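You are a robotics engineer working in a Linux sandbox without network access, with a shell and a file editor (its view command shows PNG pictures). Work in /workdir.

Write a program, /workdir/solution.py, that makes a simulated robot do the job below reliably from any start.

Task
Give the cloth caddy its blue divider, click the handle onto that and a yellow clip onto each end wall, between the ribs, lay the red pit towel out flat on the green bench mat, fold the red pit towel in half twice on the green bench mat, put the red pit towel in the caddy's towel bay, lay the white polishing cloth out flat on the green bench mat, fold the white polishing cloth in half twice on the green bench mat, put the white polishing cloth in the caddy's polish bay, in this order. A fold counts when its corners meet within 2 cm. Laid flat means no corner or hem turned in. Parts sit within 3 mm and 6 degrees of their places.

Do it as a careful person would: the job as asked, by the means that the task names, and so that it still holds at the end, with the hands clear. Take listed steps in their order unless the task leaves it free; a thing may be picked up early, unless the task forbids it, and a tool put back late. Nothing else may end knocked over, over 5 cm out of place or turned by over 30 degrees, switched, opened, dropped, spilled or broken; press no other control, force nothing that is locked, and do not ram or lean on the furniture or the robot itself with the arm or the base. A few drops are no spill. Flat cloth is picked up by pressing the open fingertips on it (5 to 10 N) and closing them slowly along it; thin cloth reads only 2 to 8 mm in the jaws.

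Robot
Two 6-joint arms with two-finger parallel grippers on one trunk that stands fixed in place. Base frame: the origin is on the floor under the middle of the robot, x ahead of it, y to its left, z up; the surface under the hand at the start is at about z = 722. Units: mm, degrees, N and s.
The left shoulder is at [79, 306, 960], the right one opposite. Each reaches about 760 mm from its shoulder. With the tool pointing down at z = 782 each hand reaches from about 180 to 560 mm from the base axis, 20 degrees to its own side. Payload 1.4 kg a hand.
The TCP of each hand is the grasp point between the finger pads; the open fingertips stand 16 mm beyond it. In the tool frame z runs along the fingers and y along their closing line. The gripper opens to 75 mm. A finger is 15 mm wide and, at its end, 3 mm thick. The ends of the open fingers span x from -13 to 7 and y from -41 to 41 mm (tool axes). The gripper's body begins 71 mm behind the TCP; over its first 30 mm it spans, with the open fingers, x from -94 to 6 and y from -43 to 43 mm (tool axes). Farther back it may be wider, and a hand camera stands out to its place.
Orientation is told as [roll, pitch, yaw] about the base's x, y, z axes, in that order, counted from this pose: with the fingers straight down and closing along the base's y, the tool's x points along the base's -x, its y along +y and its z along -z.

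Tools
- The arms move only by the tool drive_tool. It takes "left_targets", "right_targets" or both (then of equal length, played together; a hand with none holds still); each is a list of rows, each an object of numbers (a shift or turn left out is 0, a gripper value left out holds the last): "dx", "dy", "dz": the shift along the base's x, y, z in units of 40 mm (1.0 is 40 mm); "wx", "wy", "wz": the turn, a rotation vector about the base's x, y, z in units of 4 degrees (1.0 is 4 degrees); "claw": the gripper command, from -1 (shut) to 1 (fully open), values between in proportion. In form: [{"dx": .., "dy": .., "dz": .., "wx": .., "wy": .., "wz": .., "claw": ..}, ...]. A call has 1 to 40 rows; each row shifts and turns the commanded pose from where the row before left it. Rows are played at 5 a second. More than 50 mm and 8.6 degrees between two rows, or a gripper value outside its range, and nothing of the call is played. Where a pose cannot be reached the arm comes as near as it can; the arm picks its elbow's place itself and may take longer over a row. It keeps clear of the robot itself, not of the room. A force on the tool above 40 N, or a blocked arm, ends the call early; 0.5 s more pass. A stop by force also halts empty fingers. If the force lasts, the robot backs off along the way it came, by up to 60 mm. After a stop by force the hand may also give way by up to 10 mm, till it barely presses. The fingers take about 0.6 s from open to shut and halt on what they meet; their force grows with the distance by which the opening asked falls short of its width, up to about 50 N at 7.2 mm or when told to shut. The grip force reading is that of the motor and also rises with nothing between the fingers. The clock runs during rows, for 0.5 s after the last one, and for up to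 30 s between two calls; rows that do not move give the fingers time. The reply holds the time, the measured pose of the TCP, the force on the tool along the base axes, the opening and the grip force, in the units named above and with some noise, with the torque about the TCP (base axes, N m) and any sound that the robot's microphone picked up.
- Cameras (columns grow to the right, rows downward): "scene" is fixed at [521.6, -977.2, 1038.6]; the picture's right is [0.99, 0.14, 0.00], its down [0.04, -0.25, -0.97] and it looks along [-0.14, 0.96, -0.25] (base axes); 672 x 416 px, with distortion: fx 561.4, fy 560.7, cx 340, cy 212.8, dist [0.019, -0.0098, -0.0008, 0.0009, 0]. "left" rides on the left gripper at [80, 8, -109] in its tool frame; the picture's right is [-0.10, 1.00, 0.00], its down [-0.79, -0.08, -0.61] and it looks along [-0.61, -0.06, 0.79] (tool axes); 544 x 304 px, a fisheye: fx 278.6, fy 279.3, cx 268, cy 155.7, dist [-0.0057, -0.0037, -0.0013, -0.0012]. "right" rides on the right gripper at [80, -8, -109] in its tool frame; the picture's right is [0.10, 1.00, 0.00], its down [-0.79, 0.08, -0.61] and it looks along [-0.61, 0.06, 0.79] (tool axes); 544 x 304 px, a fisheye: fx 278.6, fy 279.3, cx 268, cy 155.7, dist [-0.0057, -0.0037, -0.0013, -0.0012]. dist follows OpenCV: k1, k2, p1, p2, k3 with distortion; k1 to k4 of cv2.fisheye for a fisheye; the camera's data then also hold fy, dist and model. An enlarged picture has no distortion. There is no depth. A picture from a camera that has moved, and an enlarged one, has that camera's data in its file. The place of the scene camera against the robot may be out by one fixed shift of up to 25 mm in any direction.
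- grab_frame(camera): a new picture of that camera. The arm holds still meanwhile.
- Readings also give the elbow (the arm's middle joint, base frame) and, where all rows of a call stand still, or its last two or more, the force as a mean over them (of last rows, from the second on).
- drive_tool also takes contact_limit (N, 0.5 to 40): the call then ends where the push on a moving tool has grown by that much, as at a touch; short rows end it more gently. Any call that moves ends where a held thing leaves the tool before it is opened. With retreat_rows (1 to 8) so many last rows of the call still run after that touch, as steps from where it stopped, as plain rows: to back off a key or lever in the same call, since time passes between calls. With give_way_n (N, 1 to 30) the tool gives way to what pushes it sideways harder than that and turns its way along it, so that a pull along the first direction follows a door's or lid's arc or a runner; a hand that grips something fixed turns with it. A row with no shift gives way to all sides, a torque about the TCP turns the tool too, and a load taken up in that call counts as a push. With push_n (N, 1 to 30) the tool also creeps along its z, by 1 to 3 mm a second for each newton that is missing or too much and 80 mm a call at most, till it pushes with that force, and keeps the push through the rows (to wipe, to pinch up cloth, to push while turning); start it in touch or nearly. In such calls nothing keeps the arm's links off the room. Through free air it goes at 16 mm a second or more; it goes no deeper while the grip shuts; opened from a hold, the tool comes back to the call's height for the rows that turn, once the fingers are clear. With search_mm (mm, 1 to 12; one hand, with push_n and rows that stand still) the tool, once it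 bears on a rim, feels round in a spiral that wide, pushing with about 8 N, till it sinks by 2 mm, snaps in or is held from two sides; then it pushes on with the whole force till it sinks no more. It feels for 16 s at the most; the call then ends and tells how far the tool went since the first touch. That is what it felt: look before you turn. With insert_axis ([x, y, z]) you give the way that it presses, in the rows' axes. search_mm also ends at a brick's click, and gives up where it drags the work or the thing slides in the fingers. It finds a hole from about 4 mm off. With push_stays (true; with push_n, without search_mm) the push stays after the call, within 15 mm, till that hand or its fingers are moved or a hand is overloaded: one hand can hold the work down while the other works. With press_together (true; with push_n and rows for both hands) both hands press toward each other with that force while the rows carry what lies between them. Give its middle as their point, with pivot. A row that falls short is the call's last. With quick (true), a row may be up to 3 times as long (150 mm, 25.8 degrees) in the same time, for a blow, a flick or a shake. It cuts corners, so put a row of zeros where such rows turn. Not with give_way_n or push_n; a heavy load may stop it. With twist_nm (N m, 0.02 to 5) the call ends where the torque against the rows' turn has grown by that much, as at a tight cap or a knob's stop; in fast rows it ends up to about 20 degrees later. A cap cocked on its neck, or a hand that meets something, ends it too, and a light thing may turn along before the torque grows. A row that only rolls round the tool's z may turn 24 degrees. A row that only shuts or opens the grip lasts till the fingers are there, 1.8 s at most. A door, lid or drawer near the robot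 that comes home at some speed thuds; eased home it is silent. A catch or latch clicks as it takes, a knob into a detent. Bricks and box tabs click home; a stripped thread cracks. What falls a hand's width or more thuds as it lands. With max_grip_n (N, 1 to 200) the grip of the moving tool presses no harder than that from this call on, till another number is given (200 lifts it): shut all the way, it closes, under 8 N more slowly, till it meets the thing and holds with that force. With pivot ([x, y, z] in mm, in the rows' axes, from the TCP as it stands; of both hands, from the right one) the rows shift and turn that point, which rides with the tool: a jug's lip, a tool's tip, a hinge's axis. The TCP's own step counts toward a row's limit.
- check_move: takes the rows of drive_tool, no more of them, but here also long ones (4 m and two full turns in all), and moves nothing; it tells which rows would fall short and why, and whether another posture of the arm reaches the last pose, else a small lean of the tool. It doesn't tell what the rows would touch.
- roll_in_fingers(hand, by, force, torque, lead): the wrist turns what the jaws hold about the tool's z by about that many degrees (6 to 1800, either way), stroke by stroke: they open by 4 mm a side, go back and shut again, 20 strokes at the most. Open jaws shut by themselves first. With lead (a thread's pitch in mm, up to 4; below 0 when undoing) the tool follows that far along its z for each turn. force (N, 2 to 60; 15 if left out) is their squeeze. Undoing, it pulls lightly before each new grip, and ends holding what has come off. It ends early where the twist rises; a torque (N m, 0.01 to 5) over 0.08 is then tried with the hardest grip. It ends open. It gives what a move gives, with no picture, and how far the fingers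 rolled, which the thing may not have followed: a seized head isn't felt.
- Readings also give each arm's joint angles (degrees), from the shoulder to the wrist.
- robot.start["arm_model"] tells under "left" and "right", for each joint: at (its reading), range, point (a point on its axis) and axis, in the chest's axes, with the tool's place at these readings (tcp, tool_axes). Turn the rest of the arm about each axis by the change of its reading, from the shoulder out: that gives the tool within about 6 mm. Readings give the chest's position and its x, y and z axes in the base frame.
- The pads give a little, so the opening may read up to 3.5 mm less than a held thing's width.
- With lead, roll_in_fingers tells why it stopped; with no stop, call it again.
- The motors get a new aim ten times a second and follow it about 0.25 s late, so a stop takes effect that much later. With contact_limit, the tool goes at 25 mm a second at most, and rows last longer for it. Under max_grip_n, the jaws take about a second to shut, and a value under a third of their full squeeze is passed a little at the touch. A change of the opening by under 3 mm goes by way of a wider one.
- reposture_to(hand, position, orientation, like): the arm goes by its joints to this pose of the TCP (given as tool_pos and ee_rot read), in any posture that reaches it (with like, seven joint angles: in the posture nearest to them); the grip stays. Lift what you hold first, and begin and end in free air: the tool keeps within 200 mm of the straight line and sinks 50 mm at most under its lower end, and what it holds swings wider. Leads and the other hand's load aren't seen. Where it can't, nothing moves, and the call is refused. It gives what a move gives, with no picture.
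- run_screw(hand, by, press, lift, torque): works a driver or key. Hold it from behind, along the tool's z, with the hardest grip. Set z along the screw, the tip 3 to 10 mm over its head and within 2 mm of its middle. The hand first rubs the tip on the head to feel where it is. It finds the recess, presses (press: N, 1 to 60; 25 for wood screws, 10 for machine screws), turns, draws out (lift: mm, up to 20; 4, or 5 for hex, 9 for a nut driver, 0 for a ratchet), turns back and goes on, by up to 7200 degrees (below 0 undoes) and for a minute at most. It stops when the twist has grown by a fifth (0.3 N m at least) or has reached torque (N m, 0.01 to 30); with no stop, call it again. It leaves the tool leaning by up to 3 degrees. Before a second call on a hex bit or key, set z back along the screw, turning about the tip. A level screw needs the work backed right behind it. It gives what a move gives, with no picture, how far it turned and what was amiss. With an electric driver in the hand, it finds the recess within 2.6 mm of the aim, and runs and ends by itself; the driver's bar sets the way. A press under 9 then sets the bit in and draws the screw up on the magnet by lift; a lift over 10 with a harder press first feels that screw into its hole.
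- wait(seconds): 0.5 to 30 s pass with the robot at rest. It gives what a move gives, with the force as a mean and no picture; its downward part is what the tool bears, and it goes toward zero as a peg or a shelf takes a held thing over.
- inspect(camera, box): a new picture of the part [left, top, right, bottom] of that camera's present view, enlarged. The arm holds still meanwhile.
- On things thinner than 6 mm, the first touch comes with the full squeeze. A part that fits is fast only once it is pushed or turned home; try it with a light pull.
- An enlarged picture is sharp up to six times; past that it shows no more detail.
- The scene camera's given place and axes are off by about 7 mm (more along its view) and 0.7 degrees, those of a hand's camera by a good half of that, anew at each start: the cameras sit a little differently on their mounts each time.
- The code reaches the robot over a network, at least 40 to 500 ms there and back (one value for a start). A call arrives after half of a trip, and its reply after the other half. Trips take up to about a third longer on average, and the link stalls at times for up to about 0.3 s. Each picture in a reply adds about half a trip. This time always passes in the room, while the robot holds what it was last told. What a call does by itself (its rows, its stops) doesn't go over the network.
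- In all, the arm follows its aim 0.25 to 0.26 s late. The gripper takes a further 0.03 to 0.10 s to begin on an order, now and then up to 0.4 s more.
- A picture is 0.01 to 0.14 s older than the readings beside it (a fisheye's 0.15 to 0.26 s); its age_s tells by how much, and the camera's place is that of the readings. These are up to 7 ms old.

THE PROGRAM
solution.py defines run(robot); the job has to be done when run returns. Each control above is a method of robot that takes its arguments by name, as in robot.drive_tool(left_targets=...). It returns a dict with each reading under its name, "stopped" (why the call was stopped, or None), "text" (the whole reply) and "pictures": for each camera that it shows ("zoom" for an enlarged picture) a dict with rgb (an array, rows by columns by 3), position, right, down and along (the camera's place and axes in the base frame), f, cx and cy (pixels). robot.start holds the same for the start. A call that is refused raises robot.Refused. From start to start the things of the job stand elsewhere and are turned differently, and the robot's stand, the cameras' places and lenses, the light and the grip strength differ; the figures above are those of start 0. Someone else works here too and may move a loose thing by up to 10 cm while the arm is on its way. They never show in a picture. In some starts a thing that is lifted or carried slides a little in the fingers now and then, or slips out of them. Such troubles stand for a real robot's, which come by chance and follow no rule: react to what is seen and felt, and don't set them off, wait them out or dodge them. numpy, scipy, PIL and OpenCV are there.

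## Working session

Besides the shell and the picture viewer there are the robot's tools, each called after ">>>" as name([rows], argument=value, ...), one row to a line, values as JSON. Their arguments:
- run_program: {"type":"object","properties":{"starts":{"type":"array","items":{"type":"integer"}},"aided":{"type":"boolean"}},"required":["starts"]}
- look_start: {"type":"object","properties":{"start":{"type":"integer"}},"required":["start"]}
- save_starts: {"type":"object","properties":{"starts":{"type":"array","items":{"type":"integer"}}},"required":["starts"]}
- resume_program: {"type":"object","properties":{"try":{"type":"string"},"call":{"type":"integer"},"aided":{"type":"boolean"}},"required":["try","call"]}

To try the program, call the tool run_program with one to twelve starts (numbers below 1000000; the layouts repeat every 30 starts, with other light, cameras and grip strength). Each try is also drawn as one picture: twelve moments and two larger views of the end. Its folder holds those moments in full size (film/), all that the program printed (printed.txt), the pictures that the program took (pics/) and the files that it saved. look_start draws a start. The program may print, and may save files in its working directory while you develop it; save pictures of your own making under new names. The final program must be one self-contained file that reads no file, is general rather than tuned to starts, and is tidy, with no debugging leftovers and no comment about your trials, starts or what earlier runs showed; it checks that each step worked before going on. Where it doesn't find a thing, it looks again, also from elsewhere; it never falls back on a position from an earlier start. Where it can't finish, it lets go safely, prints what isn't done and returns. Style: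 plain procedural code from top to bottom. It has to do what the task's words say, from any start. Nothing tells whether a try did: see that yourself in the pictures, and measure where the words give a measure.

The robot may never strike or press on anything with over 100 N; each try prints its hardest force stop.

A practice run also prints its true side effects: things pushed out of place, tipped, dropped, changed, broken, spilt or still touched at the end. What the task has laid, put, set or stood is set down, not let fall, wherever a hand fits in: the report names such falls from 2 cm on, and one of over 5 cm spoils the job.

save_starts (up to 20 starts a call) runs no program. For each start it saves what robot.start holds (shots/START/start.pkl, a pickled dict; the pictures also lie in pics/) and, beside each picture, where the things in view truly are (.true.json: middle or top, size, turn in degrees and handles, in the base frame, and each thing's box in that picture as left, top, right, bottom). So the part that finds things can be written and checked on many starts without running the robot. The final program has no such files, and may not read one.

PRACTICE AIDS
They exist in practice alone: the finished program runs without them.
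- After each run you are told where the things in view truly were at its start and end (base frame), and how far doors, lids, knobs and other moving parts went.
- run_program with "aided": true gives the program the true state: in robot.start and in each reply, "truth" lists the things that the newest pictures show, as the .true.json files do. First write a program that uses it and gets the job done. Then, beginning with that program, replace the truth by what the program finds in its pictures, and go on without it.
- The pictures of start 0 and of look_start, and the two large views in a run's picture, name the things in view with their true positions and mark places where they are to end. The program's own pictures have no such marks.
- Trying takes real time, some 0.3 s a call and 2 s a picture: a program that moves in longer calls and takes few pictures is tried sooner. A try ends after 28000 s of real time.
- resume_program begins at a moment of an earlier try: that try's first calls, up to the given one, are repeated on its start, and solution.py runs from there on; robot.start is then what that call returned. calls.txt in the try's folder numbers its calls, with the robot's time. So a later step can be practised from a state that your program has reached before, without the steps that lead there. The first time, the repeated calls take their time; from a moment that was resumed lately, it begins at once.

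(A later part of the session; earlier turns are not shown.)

```bash
cd /workdir && cat src/a_motion.py src/y_begin.py
```

```text
"""Assembles the cloth caddy, then lays out, folds and stows the towel and the polishing cloth.

Lengths are in mm, angles in degrees. A pose is a pair (position, rotation matrix) in the base frame.
"""
import re

import cv2
import numpy as np
from scipy.linalg import block_diag
from scipy.spatial.transform import Rotation

# ---------------------------------------------------------------- geometry

UP = np.array([0.0, 0.0, 1.0])
FLAT = np.array([1.0, 1.0, 0.0])
S = {}  # what the program knows at present; filled by begin()


def turn(vector):
    return cv2.Rodrigues(np.radians(np.array(vector, float)))[0]


def yaw(angle):
    return turn([0, 0, angle])


def turn_vector(rotation):
    return Rotation.from_matrix(rotation).as_rotvec(degrees=True)


def length(vector):
    return np.linalg.norm(vector, axis=-1)


def unit(vector):
    vector = np.asarray(vector, float)
    return vector / (length(vector)[..., None] + 1e-12)


def bearing(vector):
    return np.degrees(np.arctan2(vector[1], vector[0]))


def wrap(angle, period=360):
    return (angle + period / 2) % period - period / 2


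def place(pose, points):
    """From a pose's own frame to the frame that the pose is given in."""
    return pose[0] + np.asarray(points, float) @ pose[1].T


def local(pose, points):
    return (np.asarray(points, float) - pose[0]) @ pose[1]


def compose(a, b):
    return place(a, b[0]), a[1] @ b[1]


def invert(pose):
    return -pose[0] @ pose[1], pose[1].T


def raised(pose, height):
    return pose[0] + height * UP, pose[1]


def shifted(pose, shift):
    return pose[0] + shift, pose[1]


def pivoted(pose, point, vector):
    """A pose turned about a point."""
    return point + turn(vector) @ (pose[0] - point), turn(vector) @ pose[1]


def at_height(point, z):
    return np.array([point[0], point[1], z], float)


# ---------------------------------------------------------------- the arms

SIDE = {'left': 1, 'right': -1}
DOWN = np.diag([-1.0, 1.0, -1.0])
TIP = np.array([4.0, 0.0, 16.0])  # the fingertips, in the tool frame
UPPER_ARM, FOREARM, WRIST, ELBOW_BEND = 264.0, 252.2, 74.0, np.radians(13.77)
FLANGE = np.array([44.06, 0.0, 166.3])
JOINT_LOW = np.array([-143, -83, 42, -83, 7, -113])
JOINT_HIGH = np.array([143, 113, 170, 83, 173, 113])
DEAD_BAND = np.array([0.5, 1.1, 0.95, 0.83, 0.84, 0.85])  # how far friction and play keep a joint behind its command
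PLAY = np.array([0.2, 0.06, 0.05, 0.08, 0.12, 0.2])
RATTLE = np.array([0.2, 0.1, 0.1, 0.25, 0.3, 0.3])
STIFFNESS = np.array([80.0, 80.0, 80.0, 10.0, 10.0, 10.0])  # N m per radian
# The room that the robot keeps round an arm, as balls: link (upper arm, forearm, wrist, tool), place on it and radius.
BALLS = np.array([[0, 0, 0, 10, 70], [0, 0, 0, -100, 52], [1, -35, 0, -200, 58], [1, -35, 0, -140, 42], [1, -35, 0, -80, 40],
                  [1, 0, 0, 0, 54], [1, 29, 0, 28, 43], [2, -67, 0, -4, 38], [2, -25, 0, 0, 38], [2, 20, 0, -10, 40],
                  [3, -44, 0, -110, 36], [3, -90, 50, -68, 15], [3, -90, -50, -68, 15], [3, -80, 0, -76, 22], [3, -12, 63, -66, 11],
                  [3, -12, -63, -66, 11], [3, 84, 0, -124, 17], [3, 40, 0, -112, 12], [3, -35, 45, -22, 14], [3, -35, -45, -22, 14],
                  [3, -4, 0, -4, 36]], float)
TABLE = 722.0
CLEAR = TABLE + 128  # a TCP this high passes over everything on the bench

# Calibration, estimated from the pictures. For each arm: joint offsets (6), the camera's shift and turn on its
# mount (6), the arm base's shift and turn (6) and sag (3). For the mat and the caddy: x, y and yaw.
SLOT = {'left': slice(0, 21), 'right': slice(21, 42), 'mat': slice(42, 45), 'caddy': slice(45, 48)}
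ARM_GUESS = np.r_[0, -0.5, 0.2, np.zeros(13), -0.55, 0, 0.04, 0.07, 0.42]
ARM_SPREAD = np.r_[0.6, 0.8, 1, 2.4, 1.4, 2.7, 3, 3, 3.7, [0.35] * 3, 5, 3, 3, 0.3, 0.5, 0.4, 0.03, 0.1, 0.3]


def arm_base(hand):
    return np.array([60.0, 300.0 * SIDE[hand], 960.0])


def forward(hand, joints):
    swing, shoulder, elbow, wrist, roll, spin = np.radians(joints)
    out = np.array([np.cos(swing), np.sin(swing), 0])
    side = np.array([-out[1], out[0], 0])
    pitch = shoulder + elbow + wrist
    links = np.array([UPPER_ARM, FOREARM, WRIST])
    slopes = np.array([shoulder, shoulder + elbow - ELBOW_BEND, pitch])
    centre = arm_base(hand) + out * (20 + links @ np.sin(slopes)) + UP * (links @ np.cos(slopes))
    ahead = out * np.sin(pitch) + UP * np.cos(pitch)
    x = out * np.cos(pitch) - UP * np.sin(pitch)
    y = side * np.sin(roll) - ahead * np.cos(roll)
    rotation = np.column_stack([x * np.cos(spin) + y * np.sin(spin), y * np.cos(spin) - x * np.sin(spin),
                                ahead * np.sin(roll) + side * np.cos(roll)])
    return centre + rotation @ FLANGE, rotation


def inverse(hand, pose):
    """Joint angles for a pose; the elbow comes out straight if the pose is too far away."""
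    centre = pose[0] - pose[1] @ FLANGE - arm_base(hand)
    swing = np.arctan2(centre[1], centre[0])
    out = np.array([np.cos(swing), np.sin(swing), 0])
    side = np.array([-out[1], out[0], 0])
    z = pose[1][:, 2]
    pitch = np.arctan2(z @ out, z[2]) % (2 * np.pi)
    radius, height = centre @ out - 20 - WRIST * np.sin(pitch), centre[2] - WRIST * np.cos(pitch)
    bend = np.arccos(max(-1, min(1, (radius ** 2 + height ** 2 - UPPER_ARM ** 2 - FOREARM ** 2) / (2 * UPPER_ARM * FOREARM))))
    shoulder = np.arctan2(radius, height) - np.arctan2(FOREARM * np.sin(bend), UPPER_ARM + FOREARM * np.cos(bend))
    roll = np.arccos(max(-1, min(1, z @ side)))
    x = out * np.cos(pitch) - UP * np.sin(pitch)
    y = side * np.sin(roll) - (out * np.sin(pitch) + UP * np.cos(pitch)) * np.cos(roll)
    spin = np.arctan2(y @ pose[1][:, 0], x @ pose[1][:, 0])
    return np.degrees([swing, shoulder, bend + ELBOW_BEND, pitch - shoulder - bend - ELBOW_BEND, roll, spin])


def joint_error(errors, joints):
    """By how much the true joint angles exceed the motors' readings."""
    _, shoulder, elbow, wrist, roll, _ = np.radians(joints)
    on_wrist = (0.74 + 0.6 * np.sin(roll)) * np.sin(shoulder + elbow + wrist)
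    on_elbow = on_wrist + 4.5 * np.sin(shoulder + elbow - ELBOW_BEND)
    error = errors[:6].copy()
    error[1:4] += errors[18:21] * [on_elbow + 7.9 * np.sin(shoulder), on_elbow, on_wrist]
    return error


def base_error(hand, errors):
    rotation = turn(errors[15:18])
    shift = errors[12:15] + [4.4 * errors[3], 2.2 * errors[4], 0]  # wrist offsets turn the hand more than they move its tips
    return arm_base(hand) + shift - rotation @ arm_base(hand), rotation


def errors_of(hand):
    return S['calibration'][SLOT[hand]]


def reading(hand):
    rotation = Rotation.from_euler('xyz', S['reply'][hand + '_ee_rot'], degrees=True).as_matrix()
    return np.array(S['reply'][hand + '_tool_pos'], float), rotation @ DOWN


def opening(hand):
    return S['reply'][hand + '_opening']


def true_joints(hand, read, errors):
    joints = inverse(hand, read)
    return joints + joint_error(errors, joints) - PLAY * np.tanh((inverse(hand, S['command'][hand]) - joints) / 0.3)


def true_pose(hand, read, errors):
    return compose(base_error(hand, errors), forward(hand, true_joints(hand, read, errors)))


def tool(hand):
    """Where the TCP truly is."""
    return true_pose(hand, reading(hand), errors_of(hand))


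def joints_for(hand, pose):
    return inverse(hand, compose(invert(base_error(hand, errors_of(hand))), pose))


def pose_at(hand, joints):
    return compose(base_error(hand, errors_of(hand)), forward(hand, joints))


def goal(hand):
    """Where the TCP will be after the moves planned so far."""
    return pose_at(hand, S['goal'][hand])


def reserve(hand, pose):
    """The least distance of a joint from the end of its useful range; below zero the pose is out of reach."""
    joints = joints_for(hand, pose)
    return min((joints - JOINT_LOW).min(), (JOINT_HIGH - joints).min())


def arm_balls(hand, joints):
    """The centres of the balls that fill an arm."""
    swing, shoulder, elbow, wrist = joints[:4]
    point, links = arm_base(hand) + 20 * yaw(swing)[:, 0], []
    for span, slope in ((UPPER_ARM, shoulder), (FOREARM, shoulder + elbow - np.degrees(ELBOW_BEND)), (WRIST, shoulder + elbow + wrist)):
        rotation = yaw(swing) @ turn([0, slope, 0])
        point = point + span * rotation[:, 2]
        links.append((point, rotation))
    links.append(forward(hand, joints))
    return np.vstack([place(link, BALLS[BALLS[:, 0] == index, 1:4]) for index, link in enumerate(links)])


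def balls_at(hand, pose):
    joints = joints_for(hand, pose)
    return arm_balls(hand, joints - joint_error(errors_of(hand), joints))


def arms_apart(left, right):
    """The gaps between all balls of the left arm and all of the right."""
    return length(left[..., :, None, :] - right[..., None, :, :]) - BALLS[:, 4:] - BALLS[:, 4]


def trunk_room(balls):
    """How far an arm stays from the robot's trunk and the beam that crosses it."""
    beam = length(np.maximum(np.abs(balls - [0, 0, 831.5]) - [162, 420, 29.5], 0)) - BALLS[:, 4] - 10 * (BALLS[:, 1] > 80)
    return min(beam[2:].min(), length(np.maximum(np.abs(balls[0, :2]) - [62, 90], 0)) - BALLS[0, 4])


def aim(point, heading, tilt):
    """The pose with the fingertips at a point, leaning so that they point along a heading, with the jaws level."""
    rotation = yaw(heading) @ turn([0, -tilt, 0]) @ DOWN
    return point - rotation @ TIP, rotation


def outward(hand, point):
    return bearing(point - arm_base(hand))


def leaning(hand, point, rotation):
    """The pose with the fingertips at a point that the arm reaches with the least lean and spin away from a rotation."""
    across, poses = yaw(outward(hand, point))[:, 1], []
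    for lean in sorted(range(-60, 90, 3), key=abs):
        turned = turn(-lean * across) @ rotation
        spin = S['goal'][hand][5] + wrap(joints_for(hand, (point - turned @ TIP, turned))[5] - S['goal'][hand][5])
        turned = turned @ yaw(np.clip(spin, -104, 104) - spin)
        poses.append((point - turned @ TIP, turned))
        if reserve(hand, poses[-1]) > 4:
            return poses[-1]
    return max(poses, key=lambda pose: reserve(hand, pose))


def reach(hand, point, tilt=0):
    return leaning(hand, point, aim(point, outward(hand, point), tilt)[1])


# ---------------------------------------------------------------- moving

def forget_command(hand):
    """After a stop the robot takes the place where the hand stands as its new command."""
    S['command'][hand] = reading(hand)
    S['goal'][hand] = true_joints(hand, reading(hand), errors_of(hand))
    S['lead'][hand], S['trim'][hand] = np.zeros(6), np.zeros(6)
    S['push'][hand] = np.zeros(3)


def levers(hand, joints, point=TIP):
    """How a point of the tool moves with each joint, in mm a degree."""
    at = place(forward(hand, joints), point)
    return np.array([place(forward(hand, joints + step), point) - at for step in np.eye(6) * 0.01]) / 0.01


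def queue_row(hand):
    """Queues the command that takes the joints to their goal against friction and makes them give the push."""
    joints = S['goal'][hand]
    command = joints - joint_error(errors_of(hand), joints) + S['lead'][hand] + S['trim'][hand]
    if S['push'][hand].any():
        torques = np.degrees(levers(hand, joints)) @ S['push'][hand] / 1000
        command += np.degrees(torques / STIFFNESS)
    S['queue'][hand].append((forward(hand, np.clip(command, JOINT_LOW - [4, 4, 20, 4, 4, 4], JOINT_HIGH + 4)), S['claw'][hand]))


def route(hand, pose, count):
    """Joint angles along the straight line to a pose, or straight through joint space if that line can't be held."""
    start, first, last = goal(hand), S['goal'][hand], joints_for(hand, pose)
    swing = turn_vector(pose[1] @ start[1].T)
    shares = np.arange(count + 1) / count
    path = np.array([joints_for(hand, (start[0] + share * (pose[0] - start[0]), turn(share * swing) @ start[1])) for share in shares])
    low, high = np.min([JOINT_LOW, first, last], 0) - 2, np.max([JOINT_HIGH, first, last], 0) + 2
    if (path < low).any() or (path > high).any() or np.abs(np.diff(path, axis=0)).max() > 30:
        path = first + shares[:, None] * (last - first)
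    return path[1:]


def rows_needed(hand, pose, step):
    swing = max(length(turn_vector(pose[1] @ goal(hand)[1].T)), abs(joints_for(hand, pose)[5] - S['goal'][hand][5]) * 0.8)
    return int(max(length(pose[0] - goal(hand)[0]) / step, swing / 7)) + 1


def plan(hand, pose=None, claw=None, step=35, rows=None, push=None):
    """Queues a move (step: mm a row). The opening and the force on what the tips touch change evenly along it."""
    pose = pose or goal(hand)
    count = rows or rows_needed(hand, pose, step)
    for index, joints in enumerate(route(hand, pose, count)):
        S['lead'][hand] = np.clip(S['lead'][hand] + (joints - S['goal'][hand]) * DEAD_BAND / 0.2, -DEAD_BAND, DEAD_BAND)
        S['goal'][hand] = joints
        if claw is not None:
            S['claw'][hand] += (claw - S['claw'][hand]) / (count - index)
        if push is not None:
            S['push'][hand] = S['push'][hand] + (push - S['push'][hand]) / (count - index)
        queue_row(hand)


def pause(hand, rows):
    for _ in range(rows):
        queue_row(hand)


def plan_together(poses, step=35, **options):
    """Queues moves of one or both hands that begin and end at the same time."""
    longest = max(len(queue) for queue in S['queue'].values())
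    count = max(rows_needed(hand, pose, step) for hand, pose in poses.items())
    for hand, pose in poses.items():
        pause(hand, longest - len(S['queue'][hand]))
        plan(hand, pose, rows=count, **options)


def stagger():
    """Delays one hand's queued moves by as few rows as keep the arms apart."""
    if not all(S['queue'].values()):
        return
    rows = {hand: [(S['command'][hand], S['queue'][hand][0][1])] + S['queue'][hand] for hand in SIDE}
    left, right = (np.array([arm_balls(hand, inverse(hand, pose)) for pose, _ in rows[hand]]) for hand in SIDE)
    room, ticks, best = arms_apart(left[:, None], right).min(axis=(2, 3)), np.arange(len(left) + len(right)), (-np.inf, 0)
    for delay in range(-len(left), len(right) + 1):
        gaps = room[np.clip(ticks - max(delay, 0), 0, len(left) - 1), np.clip(ticks + min(delay, 0), 0, len(right) - 1)]
        best = max(best, (min(gaps.min(), 35) - 0.3 * abs(delay), delay))
    for hand in SIDE:
        S['queue'][hand][:0] = rows[hand][:1] * max(0, best[1] * SIDE[hand])


def send(queues):
    """Turns commanded poses into rows and runs them. Gives how many of the poses were reached."""
    rows, origins = {hand: [] for hand in queues}, []
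    for index in range(max(len(queue) for queue in queues.values())):
        steps = {}
        for hand, queue in queues.items():
            pose, claw = queue[min(index, len(queue) - 1)]
            steps[hand] = pose[0] - S['command'][hand][0], turn_vector(pose[1] @ S['command'][hand][1].T), claw
            S['command'][hand] = pose
        parts = 1 + int(max(max(length(shift) / 49.5, length(swing) / 8.5) for shift, swing, _ in steps.values()))
        origins += [index] * parts
        for hand, (shift, swing, claw) in steps.items():
            values = np.r_[shift / 40 / parts, swing / 4 / parts, np.clip(claw / 37.5 - 1, -1, 1)]
            rows[hand] += [dict(zip(('dx', 'dy', 'dz', 'wx', 'wy', 'wz', 'claw'), values.tolist()))] * parts
    for first in range(0, len(origins), 40):
        reply = S['reply'] = S['robot'].drive_tool(**{hand + '_targets': rows[hand][first:first + 40] for hand in queues})
        S['snaps'] += 'snap' in reply['text'] or 'click' in reply['text']
        if reply['stopped'] or 'out of reach' in reply['text']:
            for hand in SIDE if reply['stopped'] else queues:
                forget_command(hand)
            S['adrift'] = set() if reply['stopped'] else S['adrift'] | set(queues)
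            row = re.search(r'row (\d+)', reply['stopped'] or '')
            return origins[min(first + (int(row[1]) - 1 if row else 0), len(origins) - 1)]
    return origins[-1] + 1


def play():
    """Runs the queued moves. Tells whether they ran to their end.

    Cloth that settles in the jaws is often reported as lost, so that stop only counts while a part is held."""
    queues = {hand: queue for hand, queue in S['queue'].items() if queue}
    planned = {key: dict(S[key]) for key in ('goal', 'lead', 'trim', 'push')}
    S['queue'] = {hand: [] for hand in SIDE}
    for _ in range(5) if queues else ():
        S.update({key: dict(value) for key, value in planned.items()})
        done = send(queues)
        if done == max(len(queue) for queue in queues.values()):
            return True
        if S['held'] or 'left the tool' not in (S['reply']['stopped'] or ''):
            break
        queues = {hand: queue[min(done, len(queue) - 1):] for hand, queue in queues.items()}
    return not queues


def renew_commands():
    """After a move that fell short the robot's command is unknown: gives it anew for hands that stand in free air."""
    for hand in [hand for hand in S['adrift'] if reading(hand)[0][2] > CLEAR - 20]:
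        position, rotation = S['command'][hand]
        try:
            S['reply'] = S['robot'].reposture_to(hand=hand, position=position.tolist(), like=list(S['reply'][hand + '_joint angles']),
                                                 orientation=Rotation.from_matrix(rotation @ DOWN).as_euler('xyz', degrees=True).tolist())
            S['adrift'].discard(hand)
        except S['robot'].Refused:
            continue


def travel(hand, pose, claw=None, height=CLEAR):
    """Queues a move that rises clear, crosses over and comes down to a pose."""
    start = goal(hand)
    if length((pose[0] - start[0]) * FLAT) > 12 or length(turn_vector(pose[1] @ start[1].T)) > 10:
        if start[0][2] < height - 5:
            plan(hand, raised(start, height - start[0][2]))
            pause(hand, 1)
        S['trim'][hand] = np.zeros(6)
        plan(hand, raised(pose, max(0, height - pose[0][2])), claw, step=42)
    plan(hand, pose, claw, step=25)


def tips(hand):
    return place(tool(hand), TIP)


def relax(hand):
    """Queues a row that takes all force off the hand where it stands."""
    S['goal'][hand] = joints_for(hand, tool(hand))
    S['lead'][hand], S['trim'][hand], S['push'][hand] = np.zeros(6), np.zeros(6), np.zeros(3)
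    queue_row(hand)


def dip(hand, depth, rows):
    """Queues a move down by the shoulder alone, which leaves the other joints as they stand."""
    change = -depth / levers(hand, S['goal'][hand])[1, 2]
    S['lead'][hand][1] = np.sign(change) * DEAD_BAND[1]
    for _ in range(rows):
        S['goal'][hand] = S['goal'][hand] + [0, change / rows, 0, 0, 0, 0]
        queue_row(hand)


def hover(hand, pose, height):
    """Queues a move to where a dip by a height ends in a pose."""
    target = joints_for(hand, pose)
    target[1] += height / levers(hand, target)[1, 2]
    plan(hand, pose_at(hand, target), step=7)
    pause(hand, 1)


def line_up(hand, pose, point=TIP, tolerance=0.9):
    """Lets the wrist make up for the other joints' friction, until a dip would take a point of the tool to its place in a pose.

    Tells whether it stood nearly right from the first."""
    target = joints_for(hand, pose)
    lever = levers(hand, target, point)
    sway = length(lever - lever[1] * lever[:, 2:] / lever[1, 2])
    urge, misses = np.zeros(6), []
    while play() and len(misses) < 7:
        joints = joints_for(hand, tool(hand))
        steps = np.linalg.solve(lever[[1, 3, 4]].T, (target - joints) @ lever)[1:]
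        misses.append((np.abs(steps) * sway[3:5]).max())
        note('line', steps * sway[3:5])
        if misses[-1] <= tolerance + 0.3 * (len(misses) == 1):
            return len(misses) == 1
        for joint, step in zip((3, 4), steps):
            if abs(step) * sway[joint] > tolerance:
                way = np.sign(step)
                urge[joint] = urge[joint] * 1.3 + 0.14 * way if urge[joint] * way > 0 else 0.01 * way
                S['lead'][hand][joint] = way * DEAD_BAND[joint]
                S['trim'][hand][joint] = np.clip(joints[joint] + step + urge[joint] - S['goal'][hand][joint], -3.5, 3.5)
        pause(hand, 1)
    return False


def begin(robot):
    S.clear()
    S.update(robot=robot, reply=robot.start, command={}, goal={}, lead={}, trim={}, push={}, fitted=[], held={}, snaps=0, adrift=set(),
             queue={hand: [] for hand in SIDE}, calibration=np.r_[ARM_GUESS, ARM_GUESS, np.zeros(6)],
             covariance=np.diag(np.r_[ARM_SPREAD, ARM_SPREAD, np.ones(6)] ** 2))
    S['claw'] = {hand: opening(hand) for hand in SIDE}
    S['mount'] = {hand: compose(invert(reading(hand)), picture_pose(robot.start['pictures'][hand])) for hand in SIDE}
    S['lens'] = {key: robot.start['pictures']['right'][key] for key in ('f', 'cx', 'cy')}
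    for hand in SIDE:
        forget_command(hand)
```

```bash
cd /workdir && cat src/dbg.py; cat cl.sh cs.sh mk.sh; wc runs/018*/printed.txt
```

```text
import pickle, time, os, threading, traceback, sys
cv2.setNumThreads(1)
np.set_printoptions(suppress=True,linewidth=200,precision=1,floatmode='fixed')
LOG=[];VIEWS=[];TRUTH={};T0=time.time()
START=int(os.getcwd().split('start')[-1].split('_')[0])
def log(*a):
    with open('log.txt','a') as f: print(len(LOG),*[round(x,2) if isinstance(x,float) else {k:round(float(y),2) for k,y in x.items()} if isinstance(x,dict) else x for x in a],file=f)
class Spy:
    def __init__(s,robot): s.r=robot;s.start=robot.start;s.Refused=robot.Refused;s.note(robot.start)
    def note(s,r):
        for n in {t['name'] for t in r.get('truth',[])}: TRUTH[n]=[t for t in r['truth'] if t['name']==n]
    def __getattr__(s,name):
        def f(**k):
            t=time.time();r=getattr(s.r,name)(**k);s.note(r)
            d={a:b for a,b in r.items() if a!='pictures'}
            who='>'.join(x.name for x in traceback.extract_stack()[:-1] if x.name in globals() and x.name not in('run','main','play','look'))
            LOG.append((name,k,d,dict(S['command']),who,time.time()-t,{h:goal(h) for h in SIDE},S['calibration'].copy()))
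            if 'left_tool_pos' in r:
                x=[l for l in r['text'].split('\n') if l and not l.startswith(('left_','right_','chest','time','left joints','right joints','stops so'))]
                if x and not all('mean' in l for l in x): log('TEXT',who,x)
            return r
        return f
def note(*a): log(*a)
NAMES={'clip':'yellow label clip','handle':'carrying handle','divider':'blue divider'}
def true_part(name,near):
    c=TRUTH['cloth caddy'][0];C=(np.array(c['centre'])*FLAT,yaw(c['yaw']+90))
    t=min(TRUTH[NAMES[name]],key=lambda t:length(local(C,t['centre'])-near))
    return local(C,t['centre']),t['yaw']-c['yaw']-90,t.get('tilt')
def note_part(views,name,pose,share):
    for v in views: v.setdefault('parts',[]).append((name,pose))
    q=compose(invert(frame('caddy')),pose);x=[q[0]]
    if NAMES[name] in TRUTH: p,a,t=true_part(name,q[0]);x=['err',q[0]-p,wrap(bearing(q[1][:,0])-a,180),'tilt',t,np.degrees(np.arccos(min(1,q[1][2,2])))]
    log('fit',name,share,*x)
def note_truth(what,name,seat,felt):
    x=[]
    if NAMES[name] in TRUTH: p,a,t=true_part(name,seat[0]);x=['true',p-seat[0],wrap(a-90,180),t]
    log(what,name,'felt',felt,*x)
def note_carries(cs):
    for c in cs: log('carry',c['hand'],c['name'],'cost',c['cost'],'w',c['width'],'tilt',np.degrees(np.arcsin(-c['grip'][1][2,0])),place(c['grip'],TIP),c['target'][0])
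_look=look
def look(hand,box=AHEAD):
    v=_look(hand,box);v['call']=len(LOG);v['who']=LOG[-1][4];v['gap']=opening(hand);v['tools']={h:tool(h) for h in SIDE}
    flush();VIEWS.append(v);return v
def flush():
    for i,v in enumerate(VIEWS):
        if 'rgb' in v and i<len(VIEWS)-2: VIEWS[i]={a:b for a,b in v.items() if a not in('rgb','hidden')}
    if VIEWS: VIEWS[-1].setdefault('cal',S['calibration'].copy())
def dump():
    flush();pickle.dump((LOG,[{a:b for a,b in v.items() if a not in('rgb','hidden')} for v in VIEWS],{k:v for k,v in S.items() if k not in('robot','reply')}),open('log.pkl','wb'))
def run(robot):
    def dog(): log('WATCHDOG'); dump(); os._exit(3)
    t=threading.Timer(LIMIT,dog); t.daemon=True; t.start()
    try: main(Spy(robot))
    except Exception: log('EXC',traceback.format_exc()[-700:])
    finally: log('END sim',S['reply']['time_s'],'real',time.time()-T0,'cpu',time.process_time()); dump(); t.cancel()
def offset(): return frame('caddy')[0]-np.array(TRUTH['cloth caddy'][0]['centre'])*FLAT
def own(cloth): return np.array(TRUTH[cloth['name']][0]['own_corners'])+offset()
def note_cloth(cloth,what):
    S['robot'].grab_frame(camera='scene');log_cloth(cloth,what)
def log_cloth(cloth,what):
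    t=TRUTH[cloth['name']][0];c=own(cloth)
    log(what,'open',t['lies_open'],'top',t['top_z'],'own',(c-on_mat(0,0)).round().astype(int).tolist(),'d',[int(length((c[i]-c[j])*FLAT)) for i,j in((0,1),(1,2),(2,3),(3,0),(0,2),(1,3))])
def note_shape(cloth,shape):
    S['cloth']=cloth;c,s=four_sides(shape);shape['view']['cloth']=dict(cloth,own=own(cloth),outline=shape['outline'],truth=TRUTH[cloth['name']][0]);shape['view']['pinches']=S['pinched']=[]
    log('SHAPE',shape['open'],shape['whole'],'stray',float(s),sides_of(c));log_cloth(cloth,'  true')
RNG=np.random.default_rng(START)
def rel(p): return (np.array(p)-on_mat(0,0)).round().astype(int).tolist()
def note_pressed(*a): pass
def note_scene(): S['robot'].grab_frame(camera='scene')
def note_pinch(what,ps):
    if what=='shut': S['pinched']+=[(p['inner'],p['outer']) for p in ps]
    for p in ps:
        h=p['hand'];o=unit((p['outer']-p['inner'])*FLAT);d=tips(h)-p['inner']
        if what=='shut': log(what,h,'open',opening(h),'tilt',round(np.degrees(np.arccos(min(1,-p['pose'][1][2,2])))),'dir',round(bearing(o)),'off',np.array([d@o,np.cross(o,d)[2],tips(h)[2]-724]),'Fz',S['reply'][h+'_wrist_force'][2],S['reply'][h+'_grasp_force'])
    if what!='shut': log(what,[opening(p['hand']) for p in ps],rel(own(S['cloth'])))
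def note_held(what,ps,*a): log(what,[(rel(tips(p['hand'])),opening(p['hand'])) for p in ps],'own',rel(own(S['cloth'])),*a)
def note_tips(cloth,ts):
    c=own(cloth)
    for t in ts:
        d=length((c-t['point'])*FLAT);t['id']=int(d.argmin()) if d.min()<24 else -1
    log('tips',[(t['id'],round(float(t['likeness']),1)) for t in ts])
def note_pair(a,b):
    return V.get('oracle',0)*((a['id']>=0)+(b['id']>=0)+2*(min(a['id'],b['id'])>=0 and (a['id']-b['id'])%2)-1)
def note_style(p,line):
    o=unit(p['outer']-p['inner']);w={'along':line,'across':np.cross(line,UP),'diag':p['inward'],'trans':np.cross(p['inward'],UP)}[V['style']]
    return 5*(1-(o@w)**2)
def note_attempt(n,shape):
    if 'draw' in V: V['draw'](n,shape)
def restore(robot,run,call):
    L,_,st=pickle.load(open(f'/workdir/runs/{run}/log.pkl','rb'));S.clear();S.update(st);e=L[call-1]
    k=max(i for i in range(call) if 'left_tool_pos' in L[i][2])
    for x in L[:call]: robot.note(x[2])
    S.update(robot=robot,reply=L[k][2],command=dict(e[3]),calibration=e[7].copy(),queue={h:[] for h in SIDE},pinched=[],held={})
    S['reply']=robot.wait(seconds=0.5)
    for h in SIDE:
        c=S['command'][h];forget_command(h);S['command'][h]=c;S['claw'][h]=opening(h)
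def oc(cloth): return np.array(TRUTH[cloth['name']][0]['own_corners'])
def note_wipe(ps):
    S['pinched']+=[(p['inner'],p['inner']+p['stroke']) for p in ps];log('wipe',[(p['hand'][0],rel(p['inner'])[:2],p['stroke'][:2].round().tolist(),round(np.degrees(np.arccos(min(1,-p['pose'][1][2,2]))))) for p in ps])
def gaps_now(cloth,n):
    c=oc(cloth);d=length((c[:,None]-c)*FLAT)
    return d.max() if n==2 else min(max(d[0,1],d[2,3]),max(d[1,2],d[3,0]))
def note_stroke(n,rests,strokes): log('  rest',n,*[np.array([rests[h]@unit(strokes[h]),np.cross(unit(strokes[h]),rests[h])[2],tips(h)[2]-724]) for h in rests])
MOCK='mock' in os.getcwd()
def note_hems(cloth,top,bot):
    u=unit((top[2]-top[0])*FLAT);B=np.c_[np.cross(u,UP),u];o=own(cloth);est=(bot-top)@B;tr=[]
    T=sorted(V['T'],key=lambda i:o[i]@u);Bo=sorted(set(range(4))-set(T),key=lambda i:o[i]@u);V['order']=[T[0],Bo[0],Bo[1],T[1]]
    for k,t,b in zip((0,2),T,Bo):
        tr.append((o[b]-o[t])@B)
        if V.get('hybrid') and not MOCK: top[k,:2]=o[t,:2];bot[k,:2]=o[b,:2]
    if V.get('hybrid') and not MOCK: bot[1]+=u*((tr[0][1]+tr[1][1])/2-est[1,1])/2
    if MOCK: V['mockn']=V.get('mockn',0)+1;top[:]=bot-np.outer([[25,20,12],[5,15,5],[5,V['margin'],5]][(V['mockn']-1)%3],B[:,0])
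    log('HEMS est',*est,'true',*tr)
#!/bin/bash
# compact cloth log
grep -v "locate\|fingertips\| lifted \|hardest press" runs/$1/log.txt | sed -e 's/ hand out of reach, approached as far as the arm can: row [0-9]* (/ OOR /g; s/the arm would meet the //g; s/lay_flat>//; s/, /,/g' | cut -c1-${2:-150}
#!/bin/bash
# very compact cloth log: ./cs.sh batch starts...
b=$1; shift
for s in $@; do echo "== $s"; grep -E "=====|  true|--- op|spread|tidy|FLAT|would not|EXC|stow|over bay|Error" runs/${b}_start$s/log.txt | grep -v TEXT | sed -E 's/own \[\[.*\]\] d/d/; s/; the commanded pose.*//; s/ +/ /g; s/true open//; s/\.0 / /g; s/, /,/g; s/--- op [0-9]+ [0-9.]+/op/; s/^[0-9]+ (op|spread|tidy|FLAT|stow)/\1/' | cut -c1-90 | awk '/^[0-9]/{printf "\n%s", $0; next} {printf " | %s", $0}'; echo; done
#!/bin/bash
# mock runs on two cores
a=();b=();i=0;for s in "$@"; do if ((i%2)); then b+=($s); else a+=($s); fi; i=$((i+1)); done
timeout 560 python3 mock.py "${a[@]}" > /tmp/m1.txt 2>&1 &
timeout 560 python3 mock.py "${b[@]}" > /tmp/m2.txt 2>&1; wait; cat /tmp/m1.txt /tmp/m2.txt | cut -c1-520
0 0 0 runs/018_start100/printed.txt
0 0 0 runs/018_start101/printed.txt
0 0 0 runs/018_start107/printed.txt
0 0 0 runs/018_start115/printed.txt
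0 0 0 runs/018_start119/printed.txt
0 0 0 runs/018_start90/printed.txt
0 0 0 runs/018_start91/printed.txt
0 0 0 runs/018_start92/printed.txt
0 0 0 runs/018_start93/printed.txt
0 0 0 runs/018_start96/printed.txt
0 0 0 runs/018_start97/printed.txt
0 0 0 runs/018_start98/printed.txt
0 0 0 total
```

```bash
cd /workdir && grep END runs/018*/log.txt | cut -c1-90; ./cs.sh 018 90 92 96 98 100 | cut -c1-230
```

```text
runs/018_start100/log.txt:147 END sim 419.9 real 1787.85 cpu 18.22
runs/018_start101/log.txt:335 END sim 770.9 real 2080.1 cpu 24.58
runs/018_start107/log.txt:297 END sim 738.1 real 1861.31 cpu 20.64
runs/018_start115/log.txt:239 END sim 657.6 real 1741.44 cpu 20.96
runs/018_start119/log.txt:336 END sim 784.8 real 2042.05 cpu 22.61
runs/018_start90/log.txt:393 END sim 802.4 real 2059.08 cpu 26.33
runs/018_start91/log.txt:228 END sim 577.0 real 1736.05 cpu 20.33
runs/018_start92/log.txt:235 END sim 519.1 real 1707.97 cpu 16.12
runs/018_start93/log.txt:169 END sim 531.6 real 1744.05 cpu 19.9
runs/018_start96/log.txt:254 END sim 579.3 real 1709.35 cpu 18.69
runs/018_start97/log.txt:332 END sim 683.6 real 1747.14 cpu 25.74
runs/018_start98/log.txt:284 END sim 626.5 real 1706.67 cpu 21.52
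== 90

30  0.4 top 770 d [115,201,140,102,131,218] | op 60 0 2 1 False
37  0.9 top 745 d [190,254,248,223,265,368] | op 44 0 2 -1 True | spread 237.53 50.7 away True 158
44  0.88 top 750 d [259,234,252,212,343,335] | op 60 0 2 -1 True | tidy [10.5 36.1 13 37.0] 3 80 47.14
56  0.79 top 754 d [250,210,255,192,323,323] | tidy back [10.1 52.5 8.5 62.1]
68  0.99 top 732 d [258,251,255,253,350,369] | FLAT
68 ===== fold red 135.3 {'overlap': 3.5,'margin': 8.5,'tilt': -13.0,'wipe': 3.5,'span2': 7
80  0.53 top 743 d [257,16,256,29,241,272]
88  0.52 top 740 d [253,8,256,21,244,265]
98  0.51 top 740 d [243,6,247,17,237,253]
107  0.5 top 740 d [238,4,249,17,238,249]
116  0.49 top 740 d [229,5,243,18,231,242]
128  0.49 top 753 d [215,5,232,19,218,230]
139  0.48 top 756 d [207,6,225,19,211,221]
148 ===== unfold 293.2
150  0.45 top 766 d [183,7,203,16,188,197]
157  0.6 top 764 d [166,177,133,219,343,72] | op 60 0 2 1 True | spread 241.23 54.51 away True 165
166  0.74 top 747 d [232,253,95,254,347,210] | op 44 0 2 -1 True | spread 230.77 45.49 away False 108
173  0.93 top 750 d [247,249,238,257,350,350] | op 43 13 2 -1 False | tidy [ 6.4 28.3 6.1 16.3] 1 70.62 45.09
185  0.81 top 756 d [173,259,222,257,328,320] | tidy back [14.7 65.5 11.6 51.4]
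197  0.95 top 745 d [254,250,236,257,346,358] | op 60 0 2 1 False | tidy [ 5.4 19.5 5.1 9.3] 1 53 44.52
209  0.91 top 753 d [218,255,229,257,341,338] | tidy back [11.1 32.7 2.8 25.8]
221  0.95 top 747 d [255,251,230,257,343,358] | op 44 0 2 1 False | tidy [ 5.9 24.3 4.5 8.7] 1 62.59 44.51
233  0.85 top 752 d [217,255,204,257,328,334] | tidy back [ 9.5 49.2 6 39.1]
245  0.93 top 750 d [256,255,221,257,340,358] | op 44 0 2 1 True | spread 233.1 48.94 away False 98
252  0.98 top 734 d [256,246,258,257,359,359] | op 44 0 2 -1 True | tidy [ 8.8 15.6 5.7 7.2] 1 45.25 42.62
264  0.97 top 734 d [250,259,256,247,371,345] | tidy back [17.5 3.6 26.4 13.3]
276  0.98 top 734 d [254,243,255,257,350,363] | op 60 0 2 -1 True | tidy [ 3.6 14.1 16.9 8.7] 2 47.72 41.62
284  0.83 top 753 d [254,204,255,212,320,337] | tidy back [42 15 54.2 23.8]
296  0.98 top 734 d [256,254,247,256,361,354] | op 43 13 2 -1 True | tidy [10.6 6.6 12.9 13.0] 3 39.94 45.16
308  0.99 top 734 d [253,256,255,255,351,369] | FLAT
308 ===== fold red 653.3 {'overlap': 6.5,'margin': 11.5,'tilt': -13.0,'wipe': 3.5,'span2':
333  0.52 top 744 d [24,259,9,255,259,256]
341  0.53 top 743 d [17,256,6,256,256,257]
350  0.52 top 743 d [15,255,6,255,254,256]
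363  0.52 top 742 d [15,253,7,254,253,255]
372  0.52 top 742 d [15,253,7,254,253,255]
382  0.52 top 742 d [15,253,7,254,253,255]
392  0.52 top 742 d [15,253,7,254,253,255]
== 92

30  0.54 top 769 d [92,204,169,187,198,258] | op 60 0 2 -1 True
37  0.7 top 759 d [133,254,209,182,222,303] | op 60 0 2 1 True | spread 231.9 61.78 away True 161
46  0.88 top 747 d [258,208,231,214,323,322] | op 60 0 2 1 False | tidy [14.5 22.1 5.1 23.0] 3 59.94 40.56
58  0.83 top 753 d [257,209,246,200,324,323] | tidy back [ 9 47.3 5.4 46.5]
70  0.98 top 739 d [255,257,249,254,353,364] | FLAT
70 ===== fold red 151.7 {'overlap': 3.5,'margin': 6.0,'tilt': -13.0,'wipe': 2.0,'span2': 7
88  0.51 top 750 d [257,10,256,12,259,254]
98  0.51 top 750 d [255,5,255,12,255,255]
108  0.51 top 750 d [255,5,255,12,255,255]
118  0.51 top 750 d [255,5,255,12,255,255]
128  0.5 top 750 d [255,4,255,12,255,255]
129 ===== fold2 262.8 30
167  0.29 top 754 d [32,17,49,9,47,35]
174  0.27 top 762 d [28,8,39,10,34,34]
181  0.25 top 770 d [29,9,42,10,36,37]
188  0.24 top 772 d [29,8,41,8,35,37]
190 ===== unfold 370.8
192  0.24 top 772 d [29,8,41,8,35,37]
201  0.21 top 772 d [21,6,26,19,17,26] | op 44 0 2 1 True | spread 127.14 31.92 away False 136
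209  0.21 top 772 d [19,18,20,20,2,11] | op 60 0 2 1 True | spread 122.82 60.26 away True 44
217  0.21 top 776 d [28,32,28,22,6,26] | op 60 0 2 1 True
227  0.25 top 780 d [36,98,89,27,61,9] | op 43 13 2 -1 True | spread 119.1 22.85 away False 122
235  0.25 top 779 d [26,104,131,32,101,34]
== 96

30  0.38 top 776 d [117,203,140,96,144,212] | op 43 13 2 -1 False
37  0.92 top 747 d [198,252,252,209,275,358] | op 44 0 2 -1 True | spread 234.69 45.64 away True 165
44  0.87 top 751 d [260,222,249,224,334,342] | op 43 13 2 -1 False | tidy [10.5 32.4 3 32.9] 3 79.78 46.61
56  0.76 top 760 d [255,199,255,177,315,319] | tidy back [12 62.8 12.5 74.3]
66  0.98 top 733 d [259,254,256,250,364,356] | FLAT
66 ===== fold red 140.1 {'overlap': 3.5,'margin': 6.0,'tilt': -5.0,'wipe': 3.5,'span2': 58
83  0.52 top 741 d [259,9,258,19,257,261]
94  0.52 top 739 d [257,9,254,16,255,256]
105  0.52 top 740 d [257,5,255,14,255,257]
114  0.52 top 740 d [255,6,254,13,254,255]
126  0.52 top 740 d [255,6,254,13,255,255]
137  0.52 top 740 d [256,5,254,13,255,255]
150  0.52 top 740 d [256,5,254,13,255,255]
161 ===== unfold 302.9
163  0.52 top 740 d [256,5,254,13,255,255]
170  0.43 top 761 d [146,198,189,148,335,61] | op 43 13 2 -1 False | spread 206.77 39.64 away False 155
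180  0.54 top 776 d [109,217,245,164,284,216] | op 44 0 2 -1 True | spread 194.82 43.78 away False 85
189  0.51 top 759 d [106,228,232,168,292,208] | op 44 0 2 -1 False | spread 197.2 42.5 away False 88
197  0.52 top 757 d [102,228,238,176,295,212] | op 60 0 2 1 True
205  0.45 top 759 d [183,160,170,186,342,38] | op 60 0 2 1 True | spread 223.03 51.41 away True 131
214  0.52 top 752 d [251,198,200,177,344,81] | op 44 0 2 -1 True | spread 239.9 49.93 away False 146
224  0.86 top 759 d [223,236,184,255,311,325] | op 60 0 2 1 True | spread 220.37 62.88 away True 82
231  0.87 top 753 d [240,258,201,247,346,322] | op 44 0 2 -1 True | tidy [10.9 20.2 5.4 25.3] 3 64.67 45.22
243  0.8 top 759 d [186,258,203,257,322,323] | tidy back [ 8.5 56.5 10.2 60.2]
254  0.95 top 747 d [229,256,255,251,352,348]
== 98

30  0.49 top 778 d [98,200,156,167,183,249] | op 60 0 2 -1 False
37  0.58 top 764 d [62,236,241,192,208,254] | op 60 0 2 1 True | spread 223.04 60.3 away True 164
46  0.79 top 759 d [214,214,250,157,288,302] | op 43 13 2 1 True | tidy [26.1 49 8.9 36.7] 1 80 56.6
58  0.63 top 761 d [253,180,209,156,287,282] | tidy back [ 17.8 78.3 18.7 104.4]
70  0.89 top 750 d [250,238,251,239,350,341] | op 60 0 2 1 True | tidy [ 7.7 20.8 15.6 16.7] 3 47.32 38.37
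82  0.84 top 751 d [250,220,257,212,338,328] | tidy back [11.2 41.1 8.2 43.9]
94  0.96 top 741 d [257,237,254,253,337,369] | op 43 13 2 1 True | tidy [ 9.6 9 12.4 23.7] 3 61.49 52.14
106  0.79 top 757 d [257,189,257,199,311,332] | tidy back [13.5 55.2 11.8 66.0]
118  0.97 top 739 d [256,245,252,255,345,367] | op 43 13 2 1 True | spread 239.4 47.69 away True 176
125  0.96 top 740 d [253,257,247,243,354,352] | op 44 0 2 1 True | tidy [ 6.3 7.7 6.4 16.7] 3 47.32 38.39
137  0.88 top 754 d [201,257,227,251,328,336] | tidy back [13.1 33.1 8.4 39.5]
149  0.95 top 741 d [253,257,246,249,367,343] | op 60 0 2 1 False | tidy [ 6.6 14.4 9.7 25.2] 3 64.43 44.95
161  0.8 top 754 d [191,257,202,257,328,319] | tidy back [12.9 53.9 7 52.7]
173  0.95 top 743 d [250,256,245,248,361,345] | op 60 0 2 -1 True | tidy [ 3.9 11.7 7.7 22.3] 3 58.63 45.08
185  0.83 top 754 d [195,256,207,256,329,322] | tidy back [15 49.9 7 49.8]
197  0.95 top 742 d [252,257,245,249,365,344] | op 60 0 2 1 True | spread 232.43 63.07 away False 85
204  0.89 top 745 d [255,243,210,258,324,357]
204 the red pit towel would not lie flat
206  0.89 top 745 d [255,243,210,258,324,357]
206 ===== fold red 415.3 {'overlap': 3.5,'margin': 6.0,'tilt': -5.0,'wipe': 2.0,'span2': 5
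216  0.57 top 744 d [35,256,40,258,251,269]
224  0.54 top 747 d [24,235,39,245,234,250]
232  0.5 top 754 d [27,207,40,230,214,228]
241  0.48 top 757 d [21,198,32,217,204,213]
249  0.47 top 757 d [18,194,28,209,198,207]
257  0.45 top 756 d [18,179,26,196,185,192]
257 ===== unfold 538.7
259  0.45 top 756 d [18,179,26,196,185,192]
266  0.37 top 765 d [35,151,31,204,179,178] | op 60 0 2 -1 False | spread 229.94 48.54 away False 148
275  0.33 top 760 d [19,230,29,249,233,244] | op 43 13 2 1 True | spread 236.39 37.58 away False 90
284  0.31 top 759 d [7,246,24,249,242,252]
== 100

30  0.46 top 778 d [96,191,168,169,178,250] | op 43 13 2 -1 True
37  0.58 top 765 d [44,230,256,242,241,274] | op 44 0 2 1 True | spread 246.72 46.98 away True 149
46  0.14 top 1009 d [91,15,21,72,85,20] | op 60 0 2 -1 True | spread 266.59 41.13 away True -163
56  0.15 top 1002 d [184,71,85,83,126,156] | op 60 0 2 -1 False
63  0.15 top 1005 d [156,92,55,101,76,133] | op 44 0 2 -1 True | spread 168.27 53.87 away True -175
73  0.14 top 1001 d [60,53,55,116,100,96] | op 60 0 2 -1 True | spread 177.64 35.5 away False 153
83  0.14 top 999 d [90,19,77,53,78,96] | op 44 0 2 -1 True
90  0.15 top 1004 d [46,50,51,56,5,99] | op 60 0 2 -1 True
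99  0.15 top 1005 d [21,17,69,68,21,83] | op 43 13 2 -1 True
108  0.15 top 1009 d [12,12,69,72,14,80] | op 44 0 2 -1 True
118  0.15 top 1004 d [25,24,96,111,17,114]
118 the red pit towel would not lie flat
120  0.15 top 1004 d [26,25,89,102,17,112]
120 ===== unfold 344.1
122  0.15 top 1004 d [22,20,88,101,17,106]
129  0.17 top 1006 d [92,75,100,141,41,122] | op 44 0 2 -1 False
138  0.17 top 1006 d [49,50,68,86,40,118] | op 43 13 2 1 True
147  0.16 top 1005 d [56,50,66,91,39,116]
```

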